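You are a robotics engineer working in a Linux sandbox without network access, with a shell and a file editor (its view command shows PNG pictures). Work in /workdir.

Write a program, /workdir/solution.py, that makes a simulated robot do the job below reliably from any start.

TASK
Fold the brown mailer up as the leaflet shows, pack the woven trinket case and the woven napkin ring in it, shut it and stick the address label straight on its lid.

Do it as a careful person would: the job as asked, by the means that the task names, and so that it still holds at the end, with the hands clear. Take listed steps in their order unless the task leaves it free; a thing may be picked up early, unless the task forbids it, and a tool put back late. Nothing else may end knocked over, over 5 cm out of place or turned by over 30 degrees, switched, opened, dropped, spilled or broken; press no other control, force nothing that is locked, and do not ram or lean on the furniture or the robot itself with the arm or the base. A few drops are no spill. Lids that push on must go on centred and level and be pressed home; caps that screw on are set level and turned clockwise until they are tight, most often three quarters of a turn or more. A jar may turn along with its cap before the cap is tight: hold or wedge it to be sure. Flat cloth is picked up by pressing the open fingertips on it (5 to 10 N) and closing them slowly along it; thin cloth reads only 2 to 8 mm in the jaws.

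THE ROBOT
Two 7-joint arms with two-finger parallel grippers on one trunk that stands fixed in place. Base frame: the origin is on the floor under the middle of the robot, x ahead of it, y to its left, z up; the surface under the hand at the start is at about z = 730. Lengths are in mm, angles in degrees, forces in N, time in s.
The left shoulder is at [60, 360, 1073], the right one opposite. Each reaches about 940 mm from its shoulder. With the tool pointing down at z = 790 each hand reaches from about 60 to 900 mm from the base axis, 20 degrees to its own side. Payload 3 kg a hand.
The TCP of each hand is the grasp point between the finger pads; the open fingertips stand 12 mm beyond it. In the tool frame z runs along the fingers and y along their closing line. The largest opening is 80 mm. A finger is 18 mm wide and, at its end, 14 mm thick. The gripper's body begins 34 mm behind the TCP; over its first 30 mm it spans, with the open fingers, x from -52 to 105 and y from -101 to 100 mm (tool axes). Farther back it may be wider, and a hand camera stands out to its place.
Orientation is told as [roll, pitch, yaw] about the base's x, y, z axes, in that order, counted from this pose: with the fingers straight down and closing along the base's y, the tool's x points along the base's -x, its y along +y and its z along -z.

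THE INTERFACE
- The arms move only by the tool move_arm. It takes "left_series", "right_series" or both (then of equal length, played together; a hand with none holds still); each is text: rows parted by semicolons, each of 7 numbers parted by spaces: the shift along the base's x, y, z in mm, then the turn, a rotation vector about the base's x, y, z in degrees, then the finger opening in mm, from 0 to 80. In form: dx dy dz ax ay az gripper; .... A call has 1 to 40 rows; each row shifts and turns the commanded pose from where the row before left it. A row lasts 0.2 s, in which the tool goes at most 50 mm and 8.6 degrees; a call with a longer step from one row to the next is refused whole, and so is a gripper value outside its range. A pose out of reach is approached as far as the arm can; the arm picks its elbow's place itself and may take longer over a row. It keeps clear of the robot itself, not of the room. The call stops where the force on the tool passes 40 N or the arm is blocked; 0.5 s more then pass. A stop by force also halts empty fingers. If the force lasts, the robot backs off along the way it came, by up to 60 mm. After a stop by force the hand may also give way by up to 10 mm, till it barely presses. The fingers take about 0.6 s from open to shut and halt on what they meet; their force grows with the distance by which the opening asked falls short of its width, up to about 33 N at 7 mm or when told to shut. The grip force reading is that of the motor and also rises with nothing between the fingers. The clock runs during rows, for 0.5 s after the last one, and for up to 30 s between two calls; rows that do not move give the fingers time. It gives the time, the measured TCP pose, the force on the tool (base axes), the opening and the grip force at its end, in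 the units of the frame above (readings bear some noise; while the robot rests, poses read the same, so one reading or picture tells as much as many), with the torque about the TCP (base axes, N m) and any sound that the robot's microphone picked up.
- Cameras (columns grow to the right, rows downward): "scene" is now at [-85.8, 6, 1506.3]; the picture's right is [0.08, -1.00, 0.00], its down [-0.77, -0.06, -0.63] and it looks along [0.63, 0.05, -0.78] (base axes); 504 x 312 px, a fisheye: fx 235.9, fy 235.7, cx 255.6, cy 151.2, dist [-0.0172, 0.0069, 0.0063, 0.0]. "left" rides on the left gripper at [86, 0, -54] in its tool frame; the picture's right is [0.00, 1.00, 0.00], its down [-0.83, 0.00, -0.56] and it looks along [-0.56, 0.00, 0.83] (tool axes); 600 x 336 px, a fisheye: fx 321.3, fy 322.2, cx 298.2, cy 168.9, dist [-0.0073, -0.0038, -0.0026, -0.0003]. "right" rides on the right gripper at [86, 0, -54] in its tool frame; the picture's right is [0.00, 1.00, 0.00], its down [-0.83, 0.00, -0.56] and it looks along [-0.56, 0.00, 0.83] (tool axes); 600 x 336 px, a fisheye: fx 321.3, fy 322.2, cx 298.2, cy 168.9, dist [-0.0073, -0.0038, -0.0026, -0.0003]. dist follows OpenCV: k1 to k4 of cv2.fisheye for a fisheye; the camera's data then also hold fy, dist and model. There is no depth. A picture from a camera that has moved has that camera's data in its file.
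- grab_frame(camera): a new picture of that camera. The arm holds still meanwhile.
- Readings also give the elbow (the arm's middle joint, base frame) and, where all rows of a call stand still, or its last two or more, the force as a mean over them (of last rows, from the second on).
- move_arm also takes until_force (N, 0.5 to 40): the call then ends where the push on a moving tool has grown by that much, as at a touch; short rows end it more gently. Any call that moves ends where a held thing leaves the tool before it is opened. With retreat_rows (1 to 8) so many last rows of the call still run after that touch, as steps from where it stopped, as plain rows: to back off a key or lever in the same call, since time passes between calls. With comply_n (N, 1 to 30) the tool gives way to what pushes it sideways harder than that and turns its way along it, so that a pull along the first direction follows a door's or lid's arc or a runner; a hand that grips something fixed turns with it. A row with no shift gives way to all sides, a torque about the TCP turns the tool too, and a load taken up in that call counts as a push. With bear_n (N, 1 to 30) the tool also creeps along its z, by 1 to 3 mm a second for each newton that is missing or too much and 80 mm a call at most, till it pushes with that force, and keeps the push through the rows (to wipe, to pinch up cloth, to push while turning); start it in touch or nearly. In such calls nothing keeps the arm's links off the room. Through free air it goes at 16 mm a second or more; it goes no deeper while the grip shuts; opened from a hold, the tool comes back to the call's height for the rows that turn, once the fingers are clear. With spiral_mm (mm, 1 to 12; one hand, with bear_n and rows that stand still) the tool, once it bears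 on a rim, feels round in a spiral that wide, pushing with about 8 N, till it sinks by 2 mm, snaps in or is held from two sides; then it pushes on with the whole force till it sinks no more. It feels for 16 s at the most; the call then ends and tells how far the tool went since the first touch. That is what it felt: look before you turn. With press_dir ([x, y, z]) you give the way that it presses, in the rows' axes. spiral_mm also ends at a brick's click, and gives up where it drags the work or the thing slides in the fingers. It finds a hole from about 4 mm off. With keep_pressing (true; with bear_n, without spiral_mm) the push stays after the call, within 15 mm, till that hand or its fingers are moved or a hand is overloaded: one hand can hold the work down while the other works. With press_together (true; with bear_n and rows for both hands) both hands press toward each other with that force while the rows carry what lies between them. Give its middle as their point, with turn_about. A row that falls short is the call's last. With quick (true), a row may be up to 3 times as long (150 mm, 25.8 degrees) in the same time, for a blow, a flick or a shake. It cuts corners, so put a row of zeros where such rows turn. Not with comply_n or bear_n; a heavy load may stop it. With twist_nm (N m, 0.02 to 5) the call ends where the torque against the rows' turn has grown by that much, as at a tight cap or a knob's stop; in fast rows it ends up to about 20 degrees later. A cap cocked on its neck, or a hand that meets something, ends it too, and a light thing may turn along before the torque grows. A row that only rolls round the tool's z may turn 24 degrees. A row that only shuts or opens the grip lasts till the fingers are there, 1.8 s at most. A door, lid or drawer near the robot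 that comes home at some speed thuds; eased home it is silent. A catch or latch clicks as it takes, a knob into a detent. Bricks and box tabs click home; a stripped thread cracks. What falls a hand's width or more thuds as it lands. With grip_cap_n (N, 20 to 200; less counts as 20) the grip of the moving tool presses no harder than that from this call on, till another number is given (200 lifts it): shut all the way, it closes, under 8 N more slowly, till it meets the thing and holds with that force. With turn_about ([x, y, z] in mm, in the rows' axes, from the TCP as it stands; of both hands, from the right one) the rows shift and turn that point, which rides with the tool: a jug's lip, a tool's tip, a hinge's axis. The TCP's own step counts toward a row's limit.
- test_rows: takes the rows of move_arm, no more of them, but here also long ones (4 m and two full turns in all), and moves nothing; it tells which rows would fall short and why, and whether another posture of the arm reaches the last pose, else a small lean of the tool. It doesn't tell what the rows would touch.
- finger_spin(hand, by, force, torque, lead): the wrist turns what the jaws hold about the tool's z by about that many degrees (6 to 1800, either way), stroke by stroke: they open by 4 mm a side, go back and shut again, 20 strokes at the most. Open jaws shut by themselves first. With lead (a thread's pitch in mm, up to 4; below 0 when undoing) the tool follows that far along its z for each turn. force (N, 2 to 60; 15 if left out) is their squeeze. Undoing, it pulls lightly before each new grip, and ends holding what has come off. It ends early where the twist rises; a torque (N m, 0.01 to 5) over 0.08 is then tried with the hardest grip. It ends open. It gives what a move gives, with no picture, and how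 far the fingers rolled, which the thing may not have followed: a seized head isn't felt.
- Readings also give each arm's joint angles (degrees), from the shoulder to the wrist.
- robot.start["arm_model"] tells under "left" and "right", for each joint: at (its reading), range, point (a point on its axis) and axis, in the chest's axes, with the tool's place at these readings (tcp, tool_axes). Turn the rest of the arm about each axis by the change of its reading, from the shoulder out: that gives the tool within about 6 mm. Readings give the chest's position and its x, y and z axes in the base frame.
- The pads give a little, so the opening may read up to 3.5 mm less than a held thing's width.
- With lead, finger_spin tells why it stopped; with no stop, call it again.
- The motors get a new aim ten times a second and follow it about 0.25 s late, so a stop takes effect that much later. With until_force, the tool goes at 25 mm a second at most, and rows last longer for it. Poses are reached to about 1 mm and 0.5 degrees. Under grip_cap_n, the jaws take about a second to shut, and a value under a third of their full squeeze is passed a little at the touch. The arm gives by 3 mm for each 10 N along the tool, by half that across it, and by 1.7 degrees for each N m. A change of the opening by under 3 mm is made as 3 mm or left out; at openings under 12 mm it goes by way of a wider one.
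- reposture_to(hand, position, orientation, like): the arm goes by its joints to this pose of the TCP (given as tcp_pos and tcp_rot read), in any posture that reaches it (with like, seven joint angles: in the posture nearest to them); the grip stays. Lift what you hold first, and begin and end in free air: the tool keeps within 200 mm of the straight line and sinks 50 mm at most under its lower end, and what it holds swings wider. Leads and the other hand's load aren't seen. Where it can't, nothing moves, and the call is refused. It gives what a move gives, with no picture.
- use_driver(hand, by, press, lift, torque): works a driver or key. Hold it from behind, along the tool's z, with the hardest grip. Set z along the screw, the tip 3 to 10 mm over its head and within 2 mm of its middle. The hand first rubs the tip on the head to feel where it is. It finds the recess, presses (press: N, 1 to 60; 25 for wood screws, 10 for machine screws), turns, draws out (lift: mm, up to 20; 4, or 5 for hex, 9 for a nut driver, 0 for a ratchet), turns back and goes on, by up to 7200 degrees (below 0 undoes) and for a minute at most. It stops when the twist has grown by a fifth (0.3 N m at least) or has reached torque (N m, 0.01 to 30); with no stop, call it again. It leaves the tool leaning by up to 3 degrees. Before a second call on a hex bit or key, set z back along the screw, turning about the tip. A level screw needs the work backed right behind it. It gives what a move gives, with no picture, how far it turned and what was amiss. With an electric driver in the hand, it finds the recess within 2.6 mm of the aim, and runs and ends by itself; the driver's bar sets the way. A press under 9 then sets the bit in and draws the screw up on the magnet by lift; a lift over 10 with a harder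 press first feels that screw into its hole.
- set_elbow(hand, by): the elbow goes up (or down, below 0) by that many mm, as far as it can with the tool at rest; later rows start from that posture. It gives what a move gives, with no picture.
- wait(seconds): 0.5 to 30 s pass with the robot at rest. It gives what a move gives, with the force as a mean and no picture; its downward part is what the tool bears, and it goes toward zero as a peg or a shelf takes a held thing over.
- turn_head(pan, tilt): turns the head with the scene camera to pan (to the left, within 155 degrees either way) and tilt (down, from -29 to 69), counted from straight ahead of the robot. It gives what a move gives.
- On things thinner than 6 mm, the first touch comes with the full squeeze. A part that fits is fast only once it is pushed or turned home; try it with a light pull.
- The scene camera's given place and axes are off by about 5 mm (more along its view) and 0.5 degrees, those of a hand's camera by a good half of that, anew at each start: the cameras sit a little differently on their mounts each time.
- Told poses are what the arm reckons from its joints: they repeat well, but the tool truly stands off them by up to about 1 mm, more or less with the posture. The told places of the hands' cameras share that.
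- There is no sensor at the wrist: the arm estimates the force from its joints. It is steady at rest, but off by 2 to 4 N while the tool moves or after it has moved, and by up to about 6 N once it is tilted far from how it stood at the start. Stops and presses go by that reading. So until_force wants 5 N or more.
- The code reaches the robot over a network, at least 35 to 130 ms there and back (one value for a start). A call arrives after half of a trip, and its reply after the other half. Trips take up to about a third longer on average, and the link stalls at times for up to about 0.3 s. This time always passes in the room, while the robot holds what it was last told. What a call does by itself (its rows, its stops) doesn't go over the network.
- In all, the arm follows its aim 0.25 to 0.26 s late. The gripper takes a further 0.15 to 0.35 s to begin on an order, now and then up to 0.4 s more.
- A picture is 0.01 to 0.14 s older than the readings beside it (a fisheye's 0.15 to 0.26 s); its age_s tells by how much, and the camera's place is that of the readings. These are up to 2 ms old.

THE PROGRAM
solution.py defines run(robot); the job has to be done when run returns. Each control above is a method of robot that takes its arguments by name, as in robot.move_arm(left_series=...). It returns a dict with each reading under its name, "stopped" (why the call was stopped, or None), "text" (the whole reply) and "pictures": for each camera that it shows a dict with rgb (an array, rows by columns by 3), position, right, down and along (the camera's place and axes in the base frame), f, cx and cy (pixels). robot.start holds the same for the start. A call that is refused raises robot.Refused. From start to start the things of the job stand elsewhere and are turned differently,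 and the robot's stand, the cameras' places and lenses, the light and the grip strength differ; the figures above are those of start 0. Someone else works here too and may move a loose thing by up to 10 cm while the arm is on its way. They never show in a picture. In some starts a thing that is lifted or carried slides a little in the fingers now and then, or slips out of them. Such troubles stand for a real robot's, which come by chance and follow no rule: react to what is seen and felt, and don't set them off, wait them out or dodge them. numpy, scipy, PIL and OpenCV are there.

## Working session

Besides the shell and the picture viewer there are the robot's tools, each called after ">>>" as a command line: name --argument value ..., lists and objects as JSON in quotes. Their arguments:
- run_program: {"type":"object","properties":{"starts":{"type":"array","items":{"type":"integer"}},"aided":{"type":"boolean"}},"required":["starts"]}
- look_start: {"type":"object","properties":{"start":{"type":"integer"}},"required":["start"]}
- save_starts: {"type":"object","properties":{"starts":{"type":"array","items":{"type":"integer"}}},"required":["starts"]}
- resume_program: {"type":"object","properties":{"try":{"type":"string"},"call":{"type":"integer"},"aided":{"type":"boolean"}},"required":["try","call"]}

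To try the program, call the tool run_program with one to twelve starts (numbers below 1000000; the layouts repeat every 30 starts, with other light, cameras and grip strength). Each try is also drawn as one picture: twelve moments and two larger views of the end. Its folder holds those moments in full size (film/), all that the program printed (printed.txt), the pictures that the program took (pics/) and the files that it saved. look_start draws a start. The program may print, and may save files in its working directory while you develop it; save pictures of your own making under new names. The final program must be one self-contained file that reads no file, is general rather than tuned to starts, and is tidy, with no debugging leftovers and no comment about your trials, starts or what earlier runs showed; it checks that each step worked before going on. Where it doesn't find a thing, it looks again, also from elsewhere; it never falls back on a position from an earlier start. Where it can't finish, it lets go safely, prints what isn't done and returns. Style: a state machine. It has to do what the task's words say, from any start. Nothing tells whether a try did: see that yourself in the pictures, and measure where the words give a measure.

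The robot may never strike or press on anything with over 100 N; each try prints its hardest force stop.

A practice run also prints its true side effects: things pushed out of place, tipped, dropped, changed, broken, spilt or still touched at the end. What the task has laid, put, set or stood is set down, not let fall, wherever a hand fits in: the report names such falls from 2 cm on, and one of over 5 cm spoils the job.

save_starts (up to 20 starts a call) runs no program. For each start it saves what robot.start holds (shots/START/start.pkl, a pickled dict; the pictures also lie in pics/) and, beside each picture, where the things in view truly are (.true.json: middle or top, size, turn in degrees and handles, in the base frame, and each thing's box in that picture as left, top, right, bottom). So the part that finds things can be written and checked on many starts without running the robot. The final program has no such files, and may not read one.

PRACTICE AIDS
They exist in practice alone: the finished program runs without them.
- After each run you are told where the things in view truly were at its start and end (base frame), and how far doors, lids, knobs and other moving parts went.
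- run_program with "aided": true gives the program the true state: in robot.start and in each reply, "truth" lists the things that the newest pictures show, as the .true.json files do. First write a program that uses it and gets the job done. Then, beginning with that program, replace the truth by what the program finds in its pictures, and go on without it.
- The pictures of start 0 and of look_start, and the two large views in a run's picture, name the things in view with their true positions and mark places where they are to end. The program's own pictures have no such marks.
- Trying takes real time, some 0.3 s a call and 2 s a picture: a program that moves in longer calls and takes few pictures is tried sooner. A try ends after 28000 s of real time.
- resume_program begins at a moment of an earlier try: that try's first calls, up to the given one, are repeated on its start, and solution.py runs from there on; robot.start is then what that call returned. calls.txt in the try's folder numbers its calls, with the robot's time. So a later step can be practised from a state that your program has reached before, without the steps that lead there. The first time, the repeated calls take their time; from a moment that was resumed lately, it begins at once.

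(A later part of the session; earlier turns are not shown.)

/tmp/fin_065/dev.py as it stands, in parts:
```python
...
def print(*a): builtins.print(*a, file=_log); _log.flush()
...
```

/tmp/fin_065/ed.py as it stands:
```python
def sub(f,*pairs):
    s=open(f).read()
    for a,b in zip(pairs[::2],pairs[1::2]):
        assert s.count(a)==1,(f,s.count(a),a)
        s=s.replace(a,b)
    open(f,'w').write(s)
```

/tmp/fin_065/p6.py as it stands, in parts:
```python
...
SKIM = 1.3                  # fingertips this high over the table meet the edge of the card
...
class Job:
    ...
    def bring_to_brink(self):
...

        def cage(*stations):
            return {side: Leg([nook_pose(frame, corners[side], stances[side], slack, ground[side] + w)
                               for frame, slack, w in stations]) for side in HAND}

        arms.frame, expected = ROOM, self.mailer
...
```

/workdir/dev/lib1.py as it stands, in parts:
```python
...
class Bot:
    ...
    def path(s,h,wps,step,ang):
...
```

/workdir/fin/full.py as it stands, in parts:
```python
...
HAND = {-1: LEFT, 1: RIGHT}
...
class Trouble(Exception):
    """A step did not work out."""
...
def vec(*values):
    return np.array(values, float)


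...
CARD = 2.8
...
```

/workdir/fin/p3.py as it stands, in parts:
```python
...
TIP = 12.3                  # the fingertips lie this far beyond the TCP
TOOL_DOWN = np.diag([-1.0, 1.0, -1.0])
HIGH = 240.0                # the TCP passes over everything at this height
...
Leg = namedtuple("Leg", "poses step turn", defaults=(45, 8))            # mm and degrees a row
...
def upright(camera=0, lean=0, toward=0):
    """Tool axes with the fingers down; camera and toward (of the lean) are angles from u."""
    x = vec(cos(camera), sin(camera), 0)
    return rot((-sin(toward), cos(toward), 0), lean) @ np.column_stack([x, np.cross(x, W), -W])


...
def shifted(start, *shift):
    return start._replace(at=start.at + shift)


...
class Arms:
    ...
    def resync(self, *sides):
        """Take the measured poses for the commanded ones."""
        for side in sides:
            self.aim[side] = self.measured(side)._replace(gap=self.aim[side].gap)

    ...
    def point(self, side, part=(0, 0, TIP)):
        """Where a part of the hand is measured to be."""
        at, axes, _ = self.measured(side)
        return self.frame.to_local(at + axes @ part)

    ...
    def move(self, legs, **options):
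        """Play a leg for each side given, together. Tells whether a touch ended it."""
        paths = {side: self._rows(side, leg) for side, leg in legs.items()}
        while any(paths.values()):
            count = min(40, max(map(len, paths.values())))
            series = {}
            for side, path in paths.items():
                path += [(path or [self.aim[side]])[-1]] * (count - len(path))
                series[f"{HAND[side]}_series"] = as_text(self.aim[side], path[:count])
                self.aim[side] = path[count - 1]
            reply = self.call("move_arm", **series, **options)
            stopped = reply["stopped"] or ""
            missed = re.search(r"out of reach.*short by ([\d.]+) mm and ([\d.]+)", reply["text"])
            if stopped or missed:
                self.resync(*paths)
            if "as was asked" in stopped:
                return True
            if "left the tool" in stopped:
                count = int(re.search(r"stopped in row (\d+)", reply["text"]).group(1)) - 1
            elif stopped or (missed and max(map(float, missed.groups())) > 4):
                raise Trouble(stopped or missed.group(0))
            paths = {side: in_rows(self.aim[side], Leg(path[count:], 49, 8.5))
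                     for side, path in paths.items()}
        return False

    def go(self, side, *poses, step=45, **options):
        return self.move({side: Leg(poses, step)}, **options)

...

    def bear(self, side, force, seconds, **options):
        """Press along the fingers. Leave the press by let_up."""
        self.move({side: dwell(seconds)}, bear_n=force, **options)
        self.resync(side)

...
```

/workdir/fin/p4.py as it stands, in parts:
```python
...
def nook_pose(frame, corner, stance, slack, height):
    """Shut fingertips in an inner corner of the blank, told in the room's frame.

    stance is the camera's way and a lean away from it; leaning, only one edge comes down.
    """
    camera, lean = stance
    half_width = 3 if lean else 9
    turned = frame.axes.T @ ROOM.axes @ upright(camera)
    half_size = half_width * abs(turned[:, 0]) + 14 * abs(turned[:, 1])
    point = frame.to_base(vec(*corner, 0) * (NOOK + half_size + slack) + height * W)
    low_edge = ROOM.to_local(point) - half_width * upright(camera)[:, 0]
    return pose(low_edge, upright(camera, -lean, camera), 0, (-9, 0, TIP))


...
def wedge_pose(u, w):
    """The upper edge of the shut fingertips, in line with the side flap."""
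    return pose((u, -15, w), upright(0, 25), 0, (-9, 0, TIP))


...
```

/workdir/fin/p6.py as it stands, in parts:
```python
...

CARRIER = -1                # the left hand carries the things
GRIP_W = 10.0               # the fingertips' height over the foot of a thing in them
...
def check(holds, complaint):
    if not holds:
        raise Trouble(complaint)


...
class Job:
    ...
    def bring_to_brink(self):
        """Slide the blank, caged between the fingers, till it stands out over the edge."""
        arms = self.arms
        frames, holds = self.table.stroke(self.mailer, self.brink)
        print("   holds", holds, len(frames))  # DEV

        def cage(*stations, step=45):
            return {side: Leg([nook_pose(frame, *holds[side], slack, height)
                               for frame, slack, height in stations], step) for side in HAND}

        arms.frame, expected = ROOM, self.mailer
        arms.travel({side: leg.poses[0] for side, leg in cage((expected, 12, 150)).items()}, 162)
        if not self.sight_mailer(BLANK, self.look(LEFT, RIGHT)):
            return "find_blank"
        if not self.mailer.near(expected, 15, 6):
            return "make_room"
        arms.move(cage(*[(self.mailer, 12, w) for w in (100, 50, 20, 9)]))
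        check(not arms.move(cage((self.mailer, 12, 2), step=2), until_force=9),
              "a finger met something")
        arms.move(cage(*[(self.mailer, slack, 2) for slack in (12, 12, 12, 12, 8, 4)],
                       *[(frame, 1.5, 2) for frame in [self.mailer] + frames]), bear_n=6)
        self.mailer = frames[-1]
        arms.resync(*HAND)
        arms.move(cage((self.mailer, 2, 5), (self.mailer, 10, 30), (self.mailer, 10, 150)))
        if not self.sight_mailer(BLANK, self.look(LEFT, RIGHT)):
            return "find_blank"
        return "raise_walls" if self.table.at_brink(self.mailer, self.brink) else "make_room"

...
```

>>> resume_program --try "068_start24" --call 42 --aided true

```text
start 24: the program ran to its end; ended at 110 s after 32 calls; force stops 7, the hardest at 40 N; side effects: none; picture: runs/069_start24/film.png
truly, at the start (base frame, mm): brown mailer middle [601.0, -61.0, 731.0], turned -72.0 degrees; woven trinket case middle [659.0, 304.0, 741.0], turned 60.0 degrees; brown mailer inside top [605.0, -60.0, 733.0], turned -72.0 degrees; woven napkin ring middle [707.0, 210.0, 740.0], turned 35.0 degrees; address label middle [755.0, -342.0, 805.0], turned -61.0 degrees; brown mailer right front ear middle [562.0, -193.0, 731.0], turned to -0.0 degrees (shut 90.0, open 0.0); brown mailer front wall middle [526.0, -86.0, 731.0], turned to 0.0 degrees (shut 90.0, open 0.0); brown mailer left inner wall middle [543.0, 114.0, 731.0], turned to -0.0 degrees (shut 90.0, open 0.0); brown mailer right outer wall middle [640.0, -177.0, 731.0], turned to -0.0 degrees (shut 90.0, open 0.0); brown mailer right wall top middle [650.0, -207.0, 731.0], turned to -0.0 degrees (shut 90.0, open 0.0); brown mailer right inner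 wall middle [660.0, -237.0, 731.0], turned to -0.0 degrees (shut 90.0, open 0.0); brown mailer left wall top middle [553.0, 85.0, 731.0], turned to -0.0 degrees (shut 90.0, open 0.0); brown mailer left back ear middle [640.0, 70.0, 731.0], turned to 0.0 degrees (shut 90.0, open 0.0); brown mailer left lid wing middle [720.0, 86.0, 731.0], turned to 0.0 degrees (shut 90.0, open 0.0); brown mailer left outer wall middle [563.0, 55.0, 731.0], turned to -0.0 degrees (shut 90.0, open 0.0); brown mailer right back ear middle [711.0, -143.0, 731.0], turned to 0.0 degrees (shut 90.0, open 0.0)
truly, at the end (base frame, mm): brown mailer middle [601.0, -61.0, 731.0], turned -72.0 degrees; woven trinket case middle [718.0, 340.0, 741.0], turned 60.0 degrees; brown mailer inside top [605.0, -60.0, 733.0], turned -72.0 degrees; woven napkin ring middle [719.0, 400.0, 740.0], turned 37.0 degrees; address label middle [755.0, -342.0, 805.0], turned -61.0 degrees; brown mailer right inner wall middle [660.0, -237.0, 731.0], turned to -0.0 degrees (shut 90.0, open 0.0); brown mailer right front ear middle [562.0, -193.0, 731.0], turned to -0.0 degrees (shut 90.0, open 0.0); brown mailer right wall top middle [650.0, -207.0, 731.0], turned to -0.0 degrees (shut 90.0, open 0.0); brown mailer right outer wall middle [640.0, -177.0, 731.0], turned to -0.0 degrees (shut 90.0, open 0.0); label feeder middle [793.0, -321.0, 767.0], turned -61.0 degrees; brown mailer right back ear middle [711.0, -143.0, 731.0], turned to 0.0 degrees (shut 90.0, open 0.0); brown mailer front wall middle [526.0, -86.0, 731.0], turned to 0.0 degrees (shut 90.0, open 0.0); brown mailer left lid wing middle [720.0, 86.0, 731.0], turned to 0.0 degrees (shut 90.0, open 0.0); brown mailer right lid wing middle [785.0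, -108.0, 731.0], turned to 0.0 degrees (shut 90.0, open 0.0); brown mailer back wall middle [677.0, -36.0, 731.0], turned to -0.0 degrees (shut 90.0, open 0.0); brown mailer left inner wall middle [543.0, 114.0, 731.0], turned to -0.0 degrees (shut 90.0, open 0.0)
truly, parts that move: brown mailer right front ear turns from 90 (shut) to 0 (open) degrees: -0 at the start, -0 to -0 on the way, -0 at the end; brown mailer front wall turns from 90 (shut) to 0 (open) degrees: 0 at the start, 0 to 0 on the way, 0 at the end; brown mailer left inner wall turns from 90 (shut) to 0 (open) degrees: -0 at the start, -0 to -0 on the way, -0 at the end; brown mailer right outer wall turns from 90 (shut) to 0 (open) degrees: -0 at the start, -0 to -0 on the way, -0 at the end; brown mailer right wall top turns from 90 (shut) to 0 (open) degrees: -0 at the start, -0 to -0 on the way, -0 at the end; brown mailer right inner wall turns from 90 (shut) to 0 (open) degrees: -0 at the start, -0 to -0 on the way, -0 at the end; brown mailer left wall top turns from 90 (shut) to 0 (open) degrees: -0 at the start, -0 to -0 on the way, -0 at the end; brown mailer left back ear turns from 90 (shut) to 0 (open) degrees: 0 at the start, 0 to 0 on the way, 0 at the end
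```

```bash
cd /workdir/fin && ./L 069 60 250
```

```text
23:19:09
#### 069_start24
43 t65 probe r[331,558,100] g0.0 F[-1,2,1] | label[755,-342,805,-61,0] mailer[601,-61,731,-72,0] feeder[793,-321,767,-61,0] leaflet[992,27,863,-75,0] ring[719,400,740,37,0] case[718,340,741,60,0] 
cfg 13 0 6
44 t67 probe r[339,558,9] g12.9 F[0,2,1] |  
45 t68 probe r[339.6,558.3,1.5] g12.9 F[0,2,0] |  
46 t72 probe r[441.4,583.6,0.3] g12.9 F[-1,3,2] |  !! stopped in row 17 (right hand): the force on the tool passed its limit at 40 N (the readings are from after the stop); the commanded pose is now the measured one 
47 t73 probe r[441,583,30] g12.9 F[1,2,-2] |  
cfg 0 8 6
48 t75 probe r[339,560,10] g0.0 F[-1,2,1] |  
49 t76 probe r[339.6,560.8,4.0] g0.0 F[-1,2,1] |  
50 t78 probe r[357.3,561.0,1.3] g9.9 F[0,0,4] |  !! stopped in row 7 (right hand): the force on the tool passed its limit at 40 N (the readings are from after the stop); the commanded pose is now the measured one 
51 t79 probe r[356,561,31] g0.0 F[0,2,0] |  
cfg 13 8 6
52 t81 probe r[339,561,11] g12.9 F[0,1,1] |  
53 t82 probe r[338.8,560.8,3.9] g12.9 F[-2,1,0] |  
54 t84 probe r[356.4,560.6,1.3] g12.9 F[-1,1,2] |  !! stopped in row 7 (right hand): the force on the tool passed its limit at 40 N (the readings are from after the stop); the commanded pose is now the measured one 
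55 t85 probe r[357,560,31] g12.9 F[-1,1,1] |  
cfg 40 0 6
56 t86 probe r[339,561,10] g40.1 F[0,4,1] |  
57 t88 probe r[338.7,561.0,2.0] g40.1 F[-2,3,1] |  
58 t90 probe r[377.5,562.1,0.1] g40.1 F[-2,1,2] |  !! stopped in row 10 (right hand): the force on the tool passed its limit at 40 N (the readings are from after the stop); the commanded pose is now the measured one 
59 t91 probe r[376,563,30] g40.1 F[1,2,0] |  
cfg 0 24 6
60 t93 probe r[338,560,13] g0.0 F[0,2,0] |  
61 t95 probe r[338.0,560.1,5.3] g0.0 F[0,2,1] |  
62 t96 probe r[338.3,560.2,4.1] g0.0 F[1,3,2] |  !! stopped in row 2 (right hand): the force on the tool passed its limit at 40 N (the readings are from after the stop); the commanded pose is now the measured one 
63 t96 probe r[338,560,34] g0.0 F[-1,2,1] |  
cfg 13 0 3
64 t98 probe r[339,561,9] g12.9 F[-1,2,0] |  
65 t100 probe r[339.4,560.8,2.4] g12.9 F[0,1,-1] |  
66 t102 probe r[355.6,560.9,0.3] g12.9 F[0,1,1] |  !! stopped in row 8 (right hand): the force on the tool passed its limit at 40 N (the readings are from after the stop); the commanded pose is now the measured one 
67 t103 probe r[354,561,29] g12.9 F[-1,2,0] |  
cfg 0 3 6
68 t104 probe r[339,560,10] g0.0 F[-1,2,1] |  
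69 t106 probe r[339.4,559.9,2.7] g0.0 F[0,1,2] |  
70 t108 probe r[387.5,560.6,0.7] g0.0 F[1,4,1] |  !! stopped in row 10 (right hand): the force on the tool passed its limit at 40 N (the readings are from after the stop); the commanded pose is now the measured one 
71 t109 probe r[383,561,30] g0.0 F[1,2,1] |  
END t109 label[755,-342,805,-61,0] mailer[601,-61,731,-72,0] feeder[793,-321,767,-61,0] leaflet[992,27,863,-75,0] ring[719,400,740,37,0] case[718,340,741,60,0]
```

```bash
cd /workdir/fin && cat > /tmp/e1.py <<'EOF'
import sys; sys.path.insert(0,'/workdir/fin')
from ed import sub
sub('p6.py', '''        def cage(*stations, step=45):
            return {side: Leg([nook_pose(frame, *holds[side], slack, height)
                               for frame, slack, height in stations], step) for side in HAND}
''','''        def cage(*stations):
            return {side: Leg([nook_pose(frame, *holds[side], slack, height)
                               for frame, slack, height in stations]) for side in HAND}
''',
'''        check(not arms.move(cage((self.mailer, 12, 2), step=2), until_force=9),
              "a finger met something")
        arms.move(cage(*[(self.mailer, slack, 2) for slack in (12, 12, 12, 12, 8, 4)],
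                       *[(frame, 1.5, 2) for frame in [self.mailer] + frames]), bear_n=6)
        self.mailer = frames[-1]
        arms.resync(*HAND)
        arms.move(cage((self.mailer, 2, 5), (self.mailer, 10, 30), (self.mailer, 10, 150)))
''','''        closing = [(self.mailer, *station) for station in (
            (12, 4), (11, 2.2), (10, SKIM), (8, SKIM), (4, SKIM), (1.5, SKIM))]
        stations = closing + [(frame, 1.5, SKIM) for frame in frames]
        self.mailer = stations[arms.skim(cage(*stations))][0]
        arms.move(cage((self.mailer, 5, 4), (self.mailer, 10, 30), (self.mailer, 10, 150)))
''',
'''CARRIER = -1 ''','''SKIM = 1.2                  # fingertips this high over the table meet the edge of the card
CARRIER = -1 ''')
sub('p3.py','''            if "as was asked" in stopped:
''','''            if "as was asked" in stopped or ("until_force" in options and "force" in stopped):
''',
'''    def bear(self, side''','''    def skim(self, legs):
        """Play legs just over the table, minding the fingertips' height as they go.

        Ends early where a finger rides up on something. Gives the index of the last poses.
        """
        lifts, count = dict.fromkeys(legs, 0.0), len(legs[1].poses)
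        for first in range(0, count, 2):
            parts = {side: leg.poses[first:first + 2] for side, leg in legs.items()}
            touched = self.move({side: Leg([shifted(each, 0, 0, lifts[side]) for each in part], 12)
                                 for side, part in parts.items()}, until_force=15)
            heights = {side: self.point(side, LOW_EDGE)[2] for side in legs}
            print("   skim", vec(*heights.values()), vec(*lifts.values()), touched)  # DEV
            if touched and min(heights.values()) > 0.9:
                raise Trouble("a hand met something")
            if first > 2 and max(heights.values()) > CARD - 0.2:
                break
            for side, part in parts.items():
                lifts[side] += 0.6 * ((part[-1].at + part[-1].axes @ LOW_EDGE)[2] - heights[side])
        return min(first + 1, count - 1)

    def bear(self, side''',
'''TOOL_DOWN =''','''LOW_EDGE = vec(-9, 0, TIP)  # the fingertips' edge on the side away from the camera
TOOL_DOWN =''')
sub('p4.py','''-lean, camera), 0, (-9, 0, TIP))''','''-lean, camera), 0, LOW_EDGE)''','''upright(0, 25), 0, (-9, 0, TIP))''','''upright(0, 25), 0, LOW_EDGE)''')
EOF
python3 /tmp/e1.py; ./mk "" 1
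```

```text
(no output)
```

>>> run_program --starts '[13,18,24,22]' --aided true

```text
start 13: the program ran to its end; ended at 786 s after 500 calls; force stops 1, the hardest at 40 N; side effects: order label is still touched; picture: runs/070_start13/film.png
truly, at the start (base frame, mm): brown mailer middle [552.0, 26.0, 731.0], turned 3.0 degrees; woven trinket case middle [578.0, 342.0, 741.0], turned -22.0 degrees; brown mailer inside top [552.0, 30.0, 733.0], turned 3.0 degrees; woven napkin ring middle [394.0, 310.0, 740.0], turned -106.0 degrees; address label middle [665.0, -166.0, 805.0], turned -93.0 degrees; brown mailer tuck flap middle [538.0, 259.0, 731.0], turned to -0.0 degrees (shut 90.0, open 0.0); brown mailer lid middle [542.0, 184.0, 731.0], turned to -0.0 degrees (shut 90.0, open 0.0); brown mailer left lid wing middle [440.0, 178.0, 731.0], turned to 0.0 degrees (shut 90.0, open 0.0); brown mailer right lid wing middle [645.0, 191.0, 731.0], turned to 0.0 degrees (shut 90.0, open 0.0); brown mailer front wall middle [557.0, -54.0, 731.0], turned to 0.0 degrees (shut 90.0, open 0.0); brown mailer back wall middle [547.0, 106.0, 731.0], turned to -0.0 degrees (shut 90.0, open 0.0); label feeder middle [708.0, -168.0, 767.0], turned -93.0 degrees; brown mailer left front ear middle [444.0, -59.0, 731.0], turned to -0.0 degrees (shut 90.0, open 0.0); brown mailer right front ear middle [669.0, -46.0, 731.0], turned to -0.0 degrees (shut 90.0, open 0.0); brown mailer left back ear middle [435.0, 97.0, 731.0], turned to 0.0 degrees (shut 90.0, open 0.0); brown mailer right back ear middle [659.0, 111.0, 731.0], turned to 0.0 degrees (shut 90.0, open 0.0)
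truly, at the end (base frame, mm): address label middle [452.0, -21.0, 788.0], turned -88.0 degrees; brown mailer lid middle [445.0, 2.0, 786.0], turned to 91.5 degrees (shut 90.0, open 0.0); brown mailer tuck flap middle [395.0, 2.0, 759.0], turned to 88.1 degrees (shut 90.0, open 0.0); brown mailer right lid wing middle [446.0, -79.0, 766.0], turned to 92.8 degrees (shut 90.0, open 0.0); brown mailer front wall middle [392.0, 2.0, 760.0], turned to 89.3 degrees (shut 90.0, open 0.0); brown mailer right wall top middle [445.0, -88.0, 788.0], turned to 92.8 degrees (shut 90.0, open 0.0); brown mailer back wall middle [495.0, 3.0, 760.0], turned to 91.2 degrees (shut 90.0, open 0.0); brown mailer right inner wall middle [445.0, -84.0, 760.0], turned to 86.5 degrees (shut 90.0, open 0.0); brown mailer right outer wall middle [445.0, -91.0, 760.0], turned to 89.5 degrees (shut 90.0, open 0.0); brown mailer left lid wing middle [444.0, 84.0, 766.0], turned to 91.5 degrees (shut 90.0, open 0.0); brown mailer left wall top middle [443.0, 93.0, 789.0], turned to 88.7 degrees (shut 90.0, open 0.0); brown mailer left inner wall middle [443.0, 89.0, 761.0], turned to 90.5 degrees (shut 90.0, open 0.0); brown mailer left outer wall middle [443.0, 96.0, 760.0], turned to 89.5 degrees (shut 90.0, open 0.0); label feeder middle [709.0, -168.0, 767.0], turned -93.0 degrees
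truly, parts that move: brown mailer tuck flap turns from 90 (shut) to 0 (open) degrees: -0 at the start, -0 to 124.4 on the way, 88.1 at the end; brown mailer lid turns from 90 (shut) to 0 (open) degrees: -0 at the start, -1.9 to 91.5 on the way, 91.5 at the end; brown mailer left lid wing turns from 90 (shut) to 0 (open) degrees: 0 at the start, -0.9 to 172 on the way, 91.5 at the end; brown mailer right lid wing turns from 90 (shut) to 0 (open) degrees: 0 at the start, -0.6 to 172 on the way, 92.8 at the end; brown mailer front wall turns from 90 (shut) to 0 (open) degrees: 0 at the start, 0 to 90.3 on the way, 89.3 at the end; brown mailer back wall turns from 90 (shut) to 0 (open) degrees: -0 at the start, -0 to 138.6 on the way, 91.2 at the end; brown mailer left front ear turns from 90 (shut) to 0 (open) degrees: -0 at the start, -0 to 153.5 on the way, 89.4 at the end; brown mailer right front ear turns from 90 (shut) to 0 (open) degrees: -0 at the start, -0.1 to 153.1 on the way, 89.4 at the end

start 18: the program ran to its end; ended at 335 s after 203 calls; force stops 0; side effects: order box front is still touched; picture: runs/070_start18/film.png
truly, at the start (base frame, mm): brown mailer middle [432.0, -3.0, 731.0], turned 26.0 degrees; woven trinket case middle [529.0, 282.0, 741.0], turned 152.0 degrees; brown mailer inside top [430.0, 0.0, 733.0], turned 26.0 degrees; woven napkin ring middle [748.0, 223.0, 740.0], turned 14.0 degrees; address label middle [561.0, -226.0, 805.0], turned -121.0 degrees; label feeder middle [598.0, -248.0, 767.0], turned -121.0 degrees; brown mailer front wall middle [467.0, -75.0, 731.0], turned to 0.0 degrees (shut 90.0, open 0.0); brown mailer right front ear middle [568.0, -24.0, 731.0], turned to -0.0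 degrees (shut 90.0, open 0.0); brown mailer left front ear middle [366.0, -124.0, 731.0], turned to -0.0 degrees (shut 90.0, open 0.0); brown mailer right lid wing middle [453.0, 185.0, 731.0], turned to 0.0 degrees (shut 90.0, open 0.0); brown mailer right outer wall middle [541.0, 51.0, 731.0], turned to -0.0 degrees (shut 90.0, open 0.0); brown mailer right back ear middle [498.0, 117.0, 731.0], turned to 0.0 degrees (shut 90.0, open 0.0); brown mailer left outer wall middle [323.0, -57.0, 731.0], turned to -0.0 degrees (shut 90.0, open 0.0); brown mailer right wall top middle [570.0, 65.0, 731.0], turned to -0.0 degrees (shut 90.0, open 0.0); brown mailer right inner wall middle [598.0, 79.0, 731.0], turned to -0.0 degrees (shut 90.0, open 0.0); leaflet middle [848.0, -43.0, 863.0], turned -92.0 degrees
truly, at the end (base frame, mm): brown mailer middle [495.0, 195.0, 732.0], turned -90.0 degrees; brown mailer inside top [499.0, 195.0, 733.0], turned -90.0 degrees; woven napkin ring middle [748.0, 223.0, 740.0], turned 14.0 degrees; address label middle [561.0, -226.0, 805.0], turned -121.0 degrees; brown mailer left front ear middle [441.0, 307.0, 758.0], turned to 0.0 degrees (shut 90.0, open 0.0); brown mailer front wall middle [441.0, 195.0, 760.0], turned to 85.4 degrees (shut 90.0, open 0.0); brown mailer right front ear middle [464.0, 104.0, 760.0], turned to 87.4 degrees (shut 90.0, open 0.0); brown mailer left outer wall middle [495.0, 317.0, 732.0], turned to 0.5 degrees (shut 90.0, open 0.0); brown mailer left wall top middle [495.0, 349.0, 732.0], turned to -0.0 degrees (shut 90.0, open 0.0); brown mailer right outer wall middle [495.0, 73.0, 732.0], turned to 0.3 degrees (shut 90.0, open 0.0); brown mailer right back ear middle [539.0, 104.0, 766.0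], turned to 87.0 degrees (shut 90.0, open 0.0); brown mailer left back ear middle [559.0, 307.0, 756.0], turned to 0.0 degrees (shut 90.0, open 0.0); brown mailer right wall top middle [495.0, 41.0, 732.0], turned to 0.1 degrees (shut 90.0, open 0.0); brown mailer left inner wall middle [495.0, 379.0, 732.0], turned to 0.0 degrees (shut 90.0, open 0.0); brown mailer back wall middle [560.0, 195.0, 757.0], turned to 62.8 degrees (shut 90.0, open 0.0); brown mailer right inner wall middle [495.0, 10.0, 732.0], turned to -0.0 degrees (shut 90.0, open 0.0)
truly, parts that move: brown mailer front wall turns from 90 (shut) to 0 (open) degrees: 0 at the start, 0 to 89.6 on the way, 85.4 at the end; brown mailer right front ear turns from 90 (shut) to 0 (open) degrees: -0 at the start, -0 to 150.8 on the way, 87.4 at the end; brown mailer left front ear turns from 90 (shut) to 0 (open) degrees: -0 at the start, -0 to -0 on the way, 0 at the end; brown mailer right lid wing turns from 90 (shut) to 0 (open) degrees: 0 at the start, -0.1 to 0.7 on the way, -0.1 at the end; brown mailer right outer wall turns from 90 (shut) to 0 (open) degrees: -0 at the start, -0 to 0.4 on the way, 0.3 at the end; brown mailer right back ear turns from 90 (shut) to 0 (open) degrees: 0 at the start, 0 to 148.3 on the way, 87 at the end; brown mailer left outer wall turns from 90 (shut) to 0 (open) degrees: -0 at the start, -2.5 to 0.8 on the way, 0.5 at the end; brown mailer right wall top turns from 90 (shut) to 0 (open) degrees: -0 at the start, -0 to 0.1 on the way, 0.1 at the end

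start 24: the program ran to its end; ended at 638 s after 350 calls; force stops 0; side effects: none; picture: runs/070_start24/film.png
truly, at the start (base frame, mm): brown mailer middle [601.0, -61.0, 731.0], turned -72.0 degrees; woven trinket case middle [659.0, 304.0, 741.0], turned 60.0 degrees; brown mailer inside top [605.0, -60.0, 733.0], turned -72.0 degrees; woven napkin ring middle [707.0, 210.0, 740.0], turned 35.0 degrees; address label middle [755.0, -342.0, 805.0], turned -61.0 degrees; brown mailer right front ear middle [562.0, -193.0, 731.0], turned to -0.0 degrees (shut 90.0, open 0.0); brown mailer front wall middle [526.0, -86.0, 731.0], turned to 0.0 degrees (shut 90.0, open 0.0); brown mailer left inner wall middle [543.0, 114.0, 731.0], turned to -0.0 degrees (shut 90.0, open 0.0); brown mailer right outer wall middle [640.0, -177.0, 731.0], turned to -0.0 degrees (shut 90.0, open 0.0); brown mailer right wall top middle [650.0, -207.0, 731.0], turned to -0.0 degrees (shut 90.0, open 0.0); brown mailer right inner wall middle [660.0, -237.0, 731.0], turned to -0.0 degrees (shut 90.0, open 0.0); brown mailer left wall top middle [553.0, 85.0, 731.0], turned to -0.0 degrees (shut 90.0, open 0.0); brown mailer left back ear middle [640.0, 70.0, 731.0], turned to 0.0 degrees (shut 90.0, open 0.0); brown mailer left lid wing middle [720.0, 86.0, 731.0], turned to 0.0 degrees (shut 90.0, open 0.0); brown mailer left outer wall middle [563.0, 55.0, 731.0], turned to -0.0 degrees (shut 90.0, open 0.0); brown mailer right back ear middle [711.0, -143.0, 731.0], turned to 0.0 degrees (shut 90.0, open 0.0)
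truly, at the end (base frame, mm): address label middle [596.0, 27.0, 788.0], turned -90.0 degrees; brown mailer left wall top middle [595.0, 141.0, 789.0], turned to 82.5 degrees (shut 90.0, open 0.0); label feeder middle [795.0, -320.0, 767.0], turned -61.0 degrees; brown mailer left outer wall middle [595.0, 144.0, 760.0], turned to 89.6 degrees (shut 90.0, open 0.0); brown mailer left inner wall middle [595.0, 137.0, 762.0], turned to 96.7 degrees (shut 90.0, open 0.0)
truly, parts that move: brown mailer right front ear turns from 90 (shut) to 0 (open) degrees: -0 at the start, -0 to 151.1 on the way, 89.4 at the end; brown mailer front wall turns from 90 (shut) to 0 (open) degrees: 0 at the start, 0 to 90.4 on the way, 89.3 at the end; brown mailer left inner wall turns from 90 (shut) to 0 (open) degrees: -0 at the start, -0 to 120.3 on the way, 96.7 at the end; brown mailer right outer wall turns from 90 (shut) to 0 (open) degrees: -0 at the start, -0 to 90.4 on the way, 89.5 at the end; brown mailer right wall top turns from 90 (shut) to 0 (open) degrees: -0 at the start, -0 to 98 on the way, 90 at the end; brown mailer right inner wall turns from 90 (shut) to 0 (open) degrees: -0 at the start, -0 to 112 on the way, 89.3 at the end; brown mailer left wall top turns from 90 (shut) to 0 (open) degrees: -0 at the start, -0 to 88.7 on the way, 82.5 at the end; brown mailer left back ear turns from 90 (shut) to 0 (open) degrees: 0 at the start, -1.5 to 145.6 on the way, 89.5 at the end

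start 22: the program ran to its end; ended at 571 s after 322 calls; force stops 0; side effects: order label is still touched; picture: runs/070_start22/film.png
truly, at the start (base frame, mm): brown mailer middle [379.0, 125.0, 731.0], turned -85.0 degrees; woven trinket case middle [579.0, 410.0, 741.0], turned -10.0 degrees; brown mailer inside top [383.0, 126.0, 733.0], turned -85.0 degrees; woven napkin ring middle [618.0, 302.0, 740.0], turned -169.0 degrees; address label middle [494.0, -205.0, 805.0], turned -109.0 degrees; brown mailer right back ear middle [466.0, 20.0, 731.0], turned to 0.0 degrees (shut 90.0, open 0.0); brown mailer right lid wing middle [545.0, 36.0, 731.0], turned to 0.0 degrees (shut 90.0, open 0.0); brown mailer right outer wall middle [388.0, 4.0, 731.0], turned to -0.0 degrees (shut 90.0, open 0.0); brown mailer right wall top middle [391.0, -28.0, 731.0], turned to -0.0 degrees (shut 90.0, open 0.0); brown mailer right inner wall middle [394.0, -59.0, 731.0], turned to -0.0 degrees (shut 90.0, open 0.0); brown mailer left inner wall middle [363.0, 310.0, 731.0], turned to -0.0 degrees (shut 90.0, open 0.0); brown mailer back wall middle [458.0, 132.0, 731.0], turned to -0.0 degrees (shut 90.0, open 0.0); brown mailer left wall top middle [366.0, 279.0, 731.0], turned to -0.0 degrees (shut 90.0, open 0.0); brown mailer lid middle [536.0, 138.0, 731.0], turned to -0.0 degrees (shut 90.0, open 0.0); brown mailer left back ear middle [448.0, 244.0, 731.0], turned to 0.0 degrees (shut 90.0, open 0.0); brown mailer left outer wall middle [369.0, 247.0, 731.0], turned to -0.0 degrees (shut 90.0, open 0.0)
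truly, at the end (base frame, mm): brown mailer middle [433.0, 226.0, 731.0], turned -89.0 degrees; address label middle [440.0, 205.0, 789.0], turned -88.0 degrees; brown mailer lid middle [434.0, 226.0, 786.0], turned to 91.4 degrees (shut 90.0, open 0.0); brown mailer back wall middle [484.0, 227.0, 760.0], turned to 91.2 degrees (shut 90.0, open 0.0); brown mailer right lid wing middle [436.0, 147.0, 766.0], turned to 96.9 degrees (shut 90.0, open 0.0); brown mailer right wall top middle [435.0, 136.0, 788.0], turned to 91.2 degrees (shut 90.0, open 0.0); brown mailer right back ear middle [464.0, 137.0, 758.0], turned to 89.4 degrees (shut 90.0, open 0.0); brown mailer right inner wall middle [435.0, 140.0, 761.0], turned to 88.1 degrees (shut 90.0, open 0.0); brown mailer right outer wall middle [435.0, 133.0, 760.0], turned to 89.5 degrees (shut 90.0, open 0.0); brown mailer tuck flap middle [384.0, 225.0, 759.0], turned to 88.1 degrees (shut 90.0, open 0.0); brown mailer front wall middle [381.0, 225.0, 760.0], turned to 89.2 degrees (shut 90.0, open 0.0); brown mailer left wall top middle [431.0, 316.0, 789.0], turned to 89.1 degrees (shut 90.0, open 0.0); brown mailer left inner wall middle [431.0, 313.0, 761.0], turned to 90.2 degrees (shut 90.0, open 0.0); brown mailer left outer wall middle [431.0, 320.0, 760.0], turned to 89.5 degrees (shut 90.0, open 0.0); label feeder middle [535.0, -218.0, 767.0], turned -109.0 degrees; leaflet middle [839.0, 15.0, 863.0], turned -85.0 degrees
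truly, parts that move: brown mailer right back ear turns from 90 (shut) to 0 (open) degrees: 0 at the start, 0 to 145.8 on the way, 89.4 at the end; brown mailer right lid wing turns from 90 (shut) to 0 (open) degrees: 0 at the start, -0.4 to 172 on the way, 96.9 at the end; brown mailer right outer wall turns from 90 (shut) to 0 (open) degrees: -0 at the start, -0 to 90.4 on the way, 89.5 at the end; brown mailer right wall top turns from 90 (shut) to 0 (open) degrees: -0 at the start, -0 to 98.5 on the way, 91.2 at the end; brown mailer right inner wall turns from 90 (shut) to 0 (open) degrees: -0 at the start, -0 to 110.3 on the way, 88.1 at the end; brown mailer left inner wall turns from 90 (shut) to 0 (open) degrees: -0 at the start, -0 to 116.5 on the way, 90.2 at the end; brown mailer back wall turns from 90 (shut) to 0 (open) degrees: -0 at the start, -0 to 138.6 on the way, 91.2 at the end; brown mailer left wall top turns from 90 (shut) to 0 (open) degrees: -0 at the start, -0 to 90.3 on the way, 89.1 at the end
```

```bash
cd /workdir/fin; grep -h "^==" ../runs/070_start13/log.txt | cut -c1-50 | tr '\n' ';'; echo; for s in 13 22; do echo "## $s"; sed -n '/== take_label/,$p' ../runs/070_start$s/log.txt | sed 's/ J\[\[.*//' | cut -c1-260 | tail -42; done; ./L 070_start18 14 300
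```

```text
== survey call 0 t0 cpu0 [  1  -5   1 140   0  45 ;== calibrate call 6 t9 cpu1 [ -16  -10    6  138  ;== make_room call 15 t23 cpu2 [ -4 -18  20 152   9;== bring_to_brink call 41 t58 cpu3 [-38   1  25 16;== make_room call 57 t79 cpu6 [ 10  32  10 102  -7;== bring_to_brink call 57 t79 cpu6 [ 10  32  10 10;== make_room call 74 t101 cpu8 [ 14 -11  17 162   ;== bring_to_brink call 74 t101 cpu8 [ 14 -11  17 1;== make_room call 90 t119 cpu10 [ 11 -16  23 167  ;== bring_to_brink call 90 t119 cpu10 [ 11 -16  23 ;== make_room call 105 t137 cpu11 [   9  -16   22  ;== bring_to_brink call 105 t137 cpu11 [   9  -16  ;== make_room call 123 t161 cpu13 [ -16  -10   35  ;== bring_to_brink call 123 t161 cpu13 [ -16  -10  ;== make_room call 141 t188 cpu15 [  8  10  11 137 ;== bring_to_brink call 141 t188 cpu15 [  8  10  11;== make_room call 155 t202 cpu16 [  4  10  16 137 ;== bring_to_brink call 155 t202 cpu16 [  4  10  16;== make_room call 168 t215 cpu17 [  3  10  17 137 ;== bring_to_brink call 168 t215 cpu17 [  3  10  17;== make_room call 182 t229 cpu18 [  4  10  16 137 ;== bring_to_brink call 182 t229 cpu18 [  4  10  16;== make_room call 195 t241 cpu19 [  3  10  17 137 ;== bring_to_brink call 195 t241 cpu19 [  3  10  17;== make_room call 208 t254 cpu20 [  4  10  16 137 ;== bring_to_brink call 208 t254 cpu20 [  4  10  16;== raise_walls call 224 t271 cpu20 [  3   4  19 14;== right_ears call 246 t317 cpu21 [ 24  23  13 151;== left_ears call 268 t366 cpu21 [ 24  24  13 151 ;== left_wall call 302 t431 cpu21 [ 12   1   7 131 ;== right_wall call 344 t507 cpu22 [ 32  14   4 145;== pack call 381 t571 cpu22 [ 22   9  20 156  15  ;== pack call 401 t603 cpu22 [ 26  17  15 137  -9  ;== pack call 420 t631 cpu23 [ 53  21  -7 130   5  ;== shut_lid call 424 t636 cpu23 [ 53   2  -8 133  ;==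 take_label call 466 t723 cpu23 [ 35   5  10 135;== stick_label call 478 t747 cpu26 [   0  -10   10;
## 13
== take_label call 466 t723 cpu23 [ 35   5  10 135  -2  40  47] [   6   -9    5  152   26   37 -102]
467 t727 take_labe l[-259,20,190] g79.8 F[-3,-1,1] |  
468 t729 untwist l[-260,21,191] g79.8 F[-1,-1,1] |  
469 t731 take_labe r[60,0,203] g40.2 F[0,-2,0] |  
   fit 471 LABEL ['right'] q1.00 [ 664.8 -165.8  -92.3] moved [-1.  -0.8 -2.3] err [-0.2 -0.2  0.7]
   way 58.333333333333336 0 [  -5.8   27.7   25.1  125.9 -131.3   29.5   49.4]
472 t738 pose_for_ r[0,20,190] g40.2 F[0,-2,2] |  
473 test every row is in reach
474 t740 take_labe r[-1,-40,100] g40.2 F[-1,-2,0] |  
475 t741 take_labe r[-1,-22,77] g40.2 F[1,-1,3] |  
476 t742 take_labe r[-1,-23,84] g0.2 F[-1,-7,18] | label[670,-165,814,-92,0] 
477 t745 take_labe r[-1,-13,108] g0.2 F[-1,-1,0] | label[676,-166,826,-92,30] 
478 t747 take_labe r[-1,0,160] g0.2 F[0,-2,-1] | label[684,-166,870,-92,46] 
== stick_label call 478 t747 cpu26 [   0  -10   10  154   29   37 -103] [  -7   24   25  121 -120   23   37]
479 t751 locate l[0,-31,187] g79.8 F[-1,0,1] |  
480 t753 untwist l[0,-30,187] g79.8 F[0,-1,1] |  
   fit 482 PARCEL ['left'] q0.73 [447.2   4.  -89.1] moved [-0.4  0.4 -0. ] err [-1.   2.2 -0.1]
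483 t760 stick_lab l[-120,102,174] g16.3 F[0,0,2] |  
484 t761 stick_lab r[173,215,190] g0.2 F[-1,-1,0] | label[684,-167,899,-92,47] 
485 t762 stick_lab r[25,-8,188] g0.2 F[-1,-2,2] | label[460,-21,899,-89,44] 
486 t763 stick_lab r[25,-9,118] g0.2 F[1,-2,2] | label[459,-21,828,-88,46] 
487 t764 stick_lab r[26,-6,102] g0.2 F[0,-2,0] | label[464,-21,815,-88,39] 
488 t767 stick_lab r[25,-20,71] g0.2 F[0,-2,0] | label[455,-20,800,-88,1] ring[440,-45,743,-91,0] 
489 t769 stick_lab l[25,28,71] g16.3 F[0,0,2] |  
490 t770 stick_lab l[25,28,64] g16.3 F[0,0,2] |  
491 t772 bear l[25,28,63] g16.1 F[-1,1,9] | label[455,-21,799,-88,4] 
492 t774 stick_lab r[25,-16,75] g12.2 F[-1,-2,1] |  
493 t776 stick_lab r[25,-28,77] g12.2 F[-1,-2,1] |  
494 t778 stick_lab r[25,-47,79] g12.2 F[0,-3,1] | label[451,-21,790,-88,2] 
495 t780 stick_lab r[195,-26,185] g12.2 F[-2,-2,1] |  
496 t781 let_up l[25,30,77] g16.3 F[0,0,1] |  
497 t786 stick_lab l[25,-7,58] g19.1 F[-1,-1,1] |  !! stopped in row 20 (left hand): the force on the tool passed its limit at 40 N (the readings are from after the stop); the commanded pose is now the measured one 
TROUBLE stick_label stopped in row 20 (left hand): the force on the tool passed its limit at 40 N (the readings are from after the stop); the commanded pose is now the measured one
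END t786 label[452,-21,788,-88,3] mailer[444,2,731,-89,0] back=91 front=89 LbackEar=89 LfrontEar=89 Linner=90 Lwing=92 Louter=90 Ltop=89 lid=92 RbackEar=89 RfrontEar=89 Rinner=86 Rwing=93 Router=90 Rtop=93 tuck=88 feeder[709,-168,767,-93,0] leaflet[880,167,863
## 22
== take_label call 287 t510 cpu7 [ 11 -15  11 159   5  36  18] [ 92   7 -54 138  34  33 -81]
288 t514 take_labe l[-259,20,190] g80.0 F[-1,0,0] |  
289 t516 untwist l[-259,20,189] g80.0 F[-1,-1,1] |  
290 t518 take_labe r[61,0,206] g39.7 F[-1,-1,0] |  
291 t520 untwist r[60,0,203] g39.7 F[-2,0,0] |  
292 t522 untwist r[61,0,203] g39.7 F[-2,-1,0] |  
   fit 294 LABEL ['right'] q1.00 [ 494.  -204.9 -108.5] moved [-0.1 -0.1 -0.5] err [-0.1 -0.1  0.5]
   way 58.333333333333336 0 [   6.     9.    24.7  153.4 -113.6   41.1   64.9]
295 t528 pose_for_ r[0,20,190] g39.7 F[-1,3,0] |  
296 test every row is in reach
297 t530 take_labe r[1,-40,99] g39.7 F[-2,2,0] |  
298 t531 take_labe r[1,-22,77] g39.7 F[-1,2,-2] |  
299 t532 take_labe r[0,-24,84] g0.3 F[1,-4,18] | label[498,-206,813,-109,0] 
300 t535 take_labe r[0,-15,108] g0.3 F[-1,2,-1] | label[504,-208,825,-108,29] 
301 t537 take_labe r[0,0,160] g0.3 F[-3,4,0] | label[512,-211,870,-108,46] 
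== stick_label call 301 t537 cpu9 [ -29   -7    6  149   21   46 -127] [  -1    0   26  152 -108   32   53]
302 t540 locate l[1,-29,189] g80.0 F[-2,0,1] |  
303 t542 untwist l[1,-30,188] g80.0 F[0,0,3] |  
   fit 305 PARCEL ['left'] q0.73 [435.4 229.1 -88.7] moved [0.1 0.2 0. ] err [-3.1  0.4  0.3]
306 t550 stick_lab l[-118,103,173] g16.2 F[1,-1,1] |  
307 t551 untwist l[-119,101,173] g16.2 F[0,-1,1] |  
308 t552 stick_lab r[436,48,190] g0.3 F[-1,4,-1] | label[512,-210,900,-108,46] 
309 t554 stick_lab r[25,-8,188] g0.3 F[-1,3,-1] | label[448,205,898,-89,45] 
310 t555 stick_lab r[25,-8,118] g0.3 F[-2,0,1] | label[447,206,827,-88,46] 
311 t556 stick_lab r[25,-6,102] g0.3 F[-2,1,0] | label[453,206,815,-88,38] 
312 t559 stick_lab r[25,-20,71] g0.3 F[0,4,2] | label[444,205,799,-88,0] 
313 t561 stick_lab l[24,28,71] g16.2 F[1,0,0] |  
314 t562 stick_lab l[24,28,64] g16.2 F[0,0,1] |  
315 t563 bear l[24,27,63] g16.2 F[-1,0,9] | label[444,205,799,-88,3] 
316 t565 stick_lab r[25,-16,76] g12.3 F[-1,4,1] |  
317 t567 stick_lab r[24,-28,77] g12.3 F[-2,5,0] | label[442,205,796,-88,1] 
318 t569 stick_lab r[25,-47,80] g12.3 F[-1,1,0] | label[440,205,790,-88,1] 
319 t571 stick_lab r[98,-44,140] g12.3 F[-2,3,0] |  !! right hand out of reach, approached as far as the arm can: row 5 (row 5: the arm would meet the other arm; short by 27.0 mm and 0.0 degrees) 
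TROUBLE stick_label out of reach, approached as far as the arm can: row 5 (row 5: the arm would meet the other arm; short by 27.0 mm and 0.0
320 pic scene leaflet[839,15,863,-85,0]
END t571 label[440,205,789,-88,1] mailer[433,226,731,-89,0] back=91 front=89 LbackEar=89 LfrontEar=89 Linner=90 Lwing=92 Louter=90 Ltop=89 lid=91 RbackEar=89 RfrontEar=89 Rinner=88 Rwing=97 Router=90 Rtop=91 tuck=88 feeder[535,-218,767,-109,0] leaflet[839,15,8
23:49:12
#### 070_start18
190 t318 fold_ears r[68,-74,27] g79.9 F[0,3,1] | RfrontEar=151 
191 t324 fold_ears r[68,-74,27] g79.9 F[1,2,2] |  
192 t326 fold_ears r[134,-70,31] g79.9 F[0,-2,2] | RfrontEar=87 
193 t327 fold_ears r[160,-71,110] g79.9 F[-1,0,3] |  
194 t328 fold_ears l[-65,-54,29] g2.6 F[-2,1,6] |  
195 t329 locate_he r[201,-8,181] g79.9 F[-1,-1,2] |  
   fit 197 R1 ['right'] q0.93 [497.2 195.7 -89.7] moved [-0.2  1.2  0.1] err [-0.7  1.2  0.3]
   brown 0.0
== left_ears call 197 t330 cpu16 [  62   25  -38  149   85   22 -145] [  8  18  35 120 -21  52 -34]
198 t332 hold_fron r[148,-60,148] g40.1 F[0,0,2] |  
199 t333 untwist r[148,-62,148] g40.1 F[-1,0,2] |  
200 t335 hold_fron r[88,-58,87] g40.1 F[-2,-1,2] |  !! right hand out of reach, approached as far as the arm can: row 3 (row 3: the arm would meet the other arm; short by 12.0 mm and 0.0 degrees) 
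TROUBLE left_ears out of reach, approached as far as the arm can: row 3 (row 3: the arm would meet the other arm; short by 12.0 mm and 0.0
END t335 label[561,-226,805,-121,0] mailer[495,195,732,-90,0] back=63 front=85 RbackEar=87 RfrontEar=87 feeder[598,-248,767,-121,0] leaflet[848,-43,863,-92,0] ring[748,223,740,14,0] case[641,480,741,152,0]
```

```bash
cd /workdir/fin && sed -n '/== raise_walls/,/== right_ears/p' ../runs/070_start18/log.txt | sed 's/|.* J\[\[/ J[[/' | cut -c1-200; grep -h "== right_ears" ../runs/06[5-9]*/log.txt ../runs/07*/log.txt | cut -c1-120; sed -n '/== stick_label/,$p' ../runs/070_start22/log.txt | sed 's/|.* J\[\[/ J[[/' | cut -c1-130
```

```text
== raise_walls call 154 t229 cpu16 [  3  -5  18 155   2  29 -71] [ 19   4  16 145  -2  31 -54]
155 t234 raise_wal l[-217,3,150] g79.7 F[-1,-1,0] r[201,85,150] g0.0 F[0,0,2]  J[[51,-27,-46,172,-56,30,-32],[11,2,15,146,24,35,-119]]
156 t236 raise_wal l[-69,-71,90] g79.7 F[-1,1,2] r[38,93,97] g0.0 F[0,0,2]  J[[65,-2,-21,166,-66,21,19],[18,27,20,122,25,42,-146]]
157 t238 untwist l[-68,-70,90] g79.7 F[-2,1,2]  J[[40,-2,4,166,-66,20,19]]
   fit 160 BLANK ['left', 'right'] q0.77 [362.4  60.6 -90. ] moved [-0.2 -0.2 -0.4] err [-0.6 -1.6  0. ]
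161 t241 raise_wal l[-67.9,-75.1,-0.3] g79.7 F[-2,1,1] r[38,93,15] g0.0 F[-1,-1,2]  J[[40,20,3,154,-98,19,51],[18,38,20,119,24,34,-148]]
162 t243 raise_wal r[38,93,8] g0.0 F[-1,-1,4]  J[[18,39,20,119,24,33,-148]]
163 t245 bear r[37.5,93.3,6.1] g0.0 F[6,-1,19]  J[[19,40,20,119,23,33,-148]]
164 t246 raise_wal l[-68.5,-64.3,-0.4] g79.7 F[-1,-1,0]  J[[39,21,2,153,-98,19,50]]
165 t251 raise_wal l[-68,52,154] g79.7 F[-2,-2,-1]  J[[36,-4,-10,162,-36,3,-29]]
166 t252 raise_wal l[-68,51,132] g79.7 F[0,-2,0]  J[[54,0,-21,155,25,21,-79]]
167 t254 raise_wal l[-67,51,132] g2.6 F[-2,0,0]  J[[54,0,-21,155,24,21,-79]]
168 t256 let_up r[36,104,20] g0.0 F[-1,-1,2]  J[[18,39,20,117,23,35,-147]]
169 t259 raise_wal r[260,21,190] g0.0 F[-1,0,1]  J[[5,-20,20,164,37,36,-96]]
170 test every row is in reach
   bend 143
171 t262 raise_wal l[-68,157,85] g2.6 F[0,5,10]  J[[32,48,-19,90,34,98,-85]]
172 t269 raise_wal l[-68,157,84] g2.6 F[0,5,10]  J[[32,48,-19,91,34,98,-85]]
173 t275 raise_wal l[-67,-51,29] g2.6 F[-1,2,6]  J[[79,18,-25,156,92,13,-125]]
174 t276 raise_wal l[-65,-53,31] g2.6 F[-1,1,0]  J[[81,19,-24,154,105,10,-135]]
175 t279 raise_wal l[-66,-53,29] g2.6 F[0,-1,8]  J[[63,25,-39,149,84,22,-144]]
== right_ears call 175 t279 cpu16 [  63   25  -39  149   84   22 -144] [  5 -21  20 164  37  36 -96]
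== right_ears call 88 t134 cpu5 [ 16  26  15 146 -31   0 -31] [ -10  -15   20  158   32   38 -107]
== right_ears call 75 t125 cpu5 [  26   15   -4  157   92    9 -160] [  1 -19  24 162  39  36 -99]
== right_ears call 63 t110 cpu4 [  4  28  21 143 -33   3 -36] [ -16  -37   26  174   42   48 -116]
== right_ears call 246 t317 cpu21 [ 24  23  13 151 -11  -4 -44] [  -3  -13   20  156   33   36 -101]
== right_ears call 175 t279 cpu16 [  63   25  -39  149   84   22 -144] [  5 -21  20 164  37  36 -96]
== right_ears call 81 t126 cpu4 [  30   16   -8  157   93   10 -159] [ 11 -19  13 163  34  34 -94]
== right_ears call 107 t166 cpu5 [ -3  34  24 132 -28  11 -47] [ -4  10  18 130  19  38 -90]
== stick_label call 301 t537 cpu9 [ -29   -7    6  149   21   46 -127] [  -1    0   26  152 -108   32   53]
302 t540 locate l[1,-29,189] g80.0 F[-2,0,1]  J[[-31,-27,57,158,35,43,-3]]
303 t542 untwist l[1,-30,188] g80.0 F[0,0,3]  J[[11,-17,11,160,5,36,18]]
   fit 305 PARCEL ['left'] q0.73 [435.4 229.1 -88.7] moved [0.1 0.2 0. ] err [-3.1  0.4  0.3]
306 t550 stick_lab l[-118,103,173] g16.2 F[1,-1,1]  J[[12,13,-12,124,4,65,-181]]
307 t551 untwist l[-119,101,173] g16.2 F[0,-1,1]  J[[-10,13,11,124,-2,65,-176]]
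308 t552 stick_lab r[436,48,190] g0.3 F[-1,4,-1]  J[[-1,-6,26,153,-101,29,46]]
309 t554 stick_lab r[25,-8,188] g0.3 F[-1,3,-1]  J[[30,33,39,110,-87,59,31]]
310 t555 stick_lab r[25,-8,118] g0.3 F[-2,0,1]  J[[32,41,37,108,-95,59,37]]
311 t556 stick_lab r[25,-6,102] g0.3 F[-2,1,0]  J[[33,43,36,107,-96,59,38]]
312 t559 stick_lab r[25,-20,71] g0.3 F[0,4,2]  J[[35,46,34,106,-98,60,42]]
313 t561 stick_lab l[24,28,71] g16.2 F[1,0,0]  J[[-1,20,18,134,1,47,-162]]
314 t562 stick_lab l[24,28,64] g16.2 F[0,0,1]  J[[0,22,18,134,1,46,-162]]
315 t563 bear l[24,27,63] g16.2 F[-1,0,9]  J[[0,22,18,134,0,46,-161]]
316 t565 stick_lab r[25,-16,76] g12.3 F[-1,4,1]  J[[35,45,34,106,-98,60,41]]
317 t567 stick_lab r[24,-28,77] g12.3 F[-2,5,0]  J[[36,45,35,107,-97,60,42]]
318 t569 stick_lab r[25,-47,80] g12.3 F[-1,1,0]  J[[36,44,36,109,-96,61,43]]
319 t571 stick_lab r[98,-44,140] g12.3 F[-2,3,0]  J[[28,27,38,125,-93,54,43]]
TROUBLE stick_label out of reach, approached as far as the arm can: row 5 (row 5: the arm would meet the other arm; short by 27.0 
320 pic scene leaflet[839,15,863,-85,0]
END t571 label[440,205,789,-88,1] mailer[433,226,731,-89,0] back=91 front=89 LbackEar=89 LfrontEar=89 Linner=90 Lwing=92 Louter=90
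```

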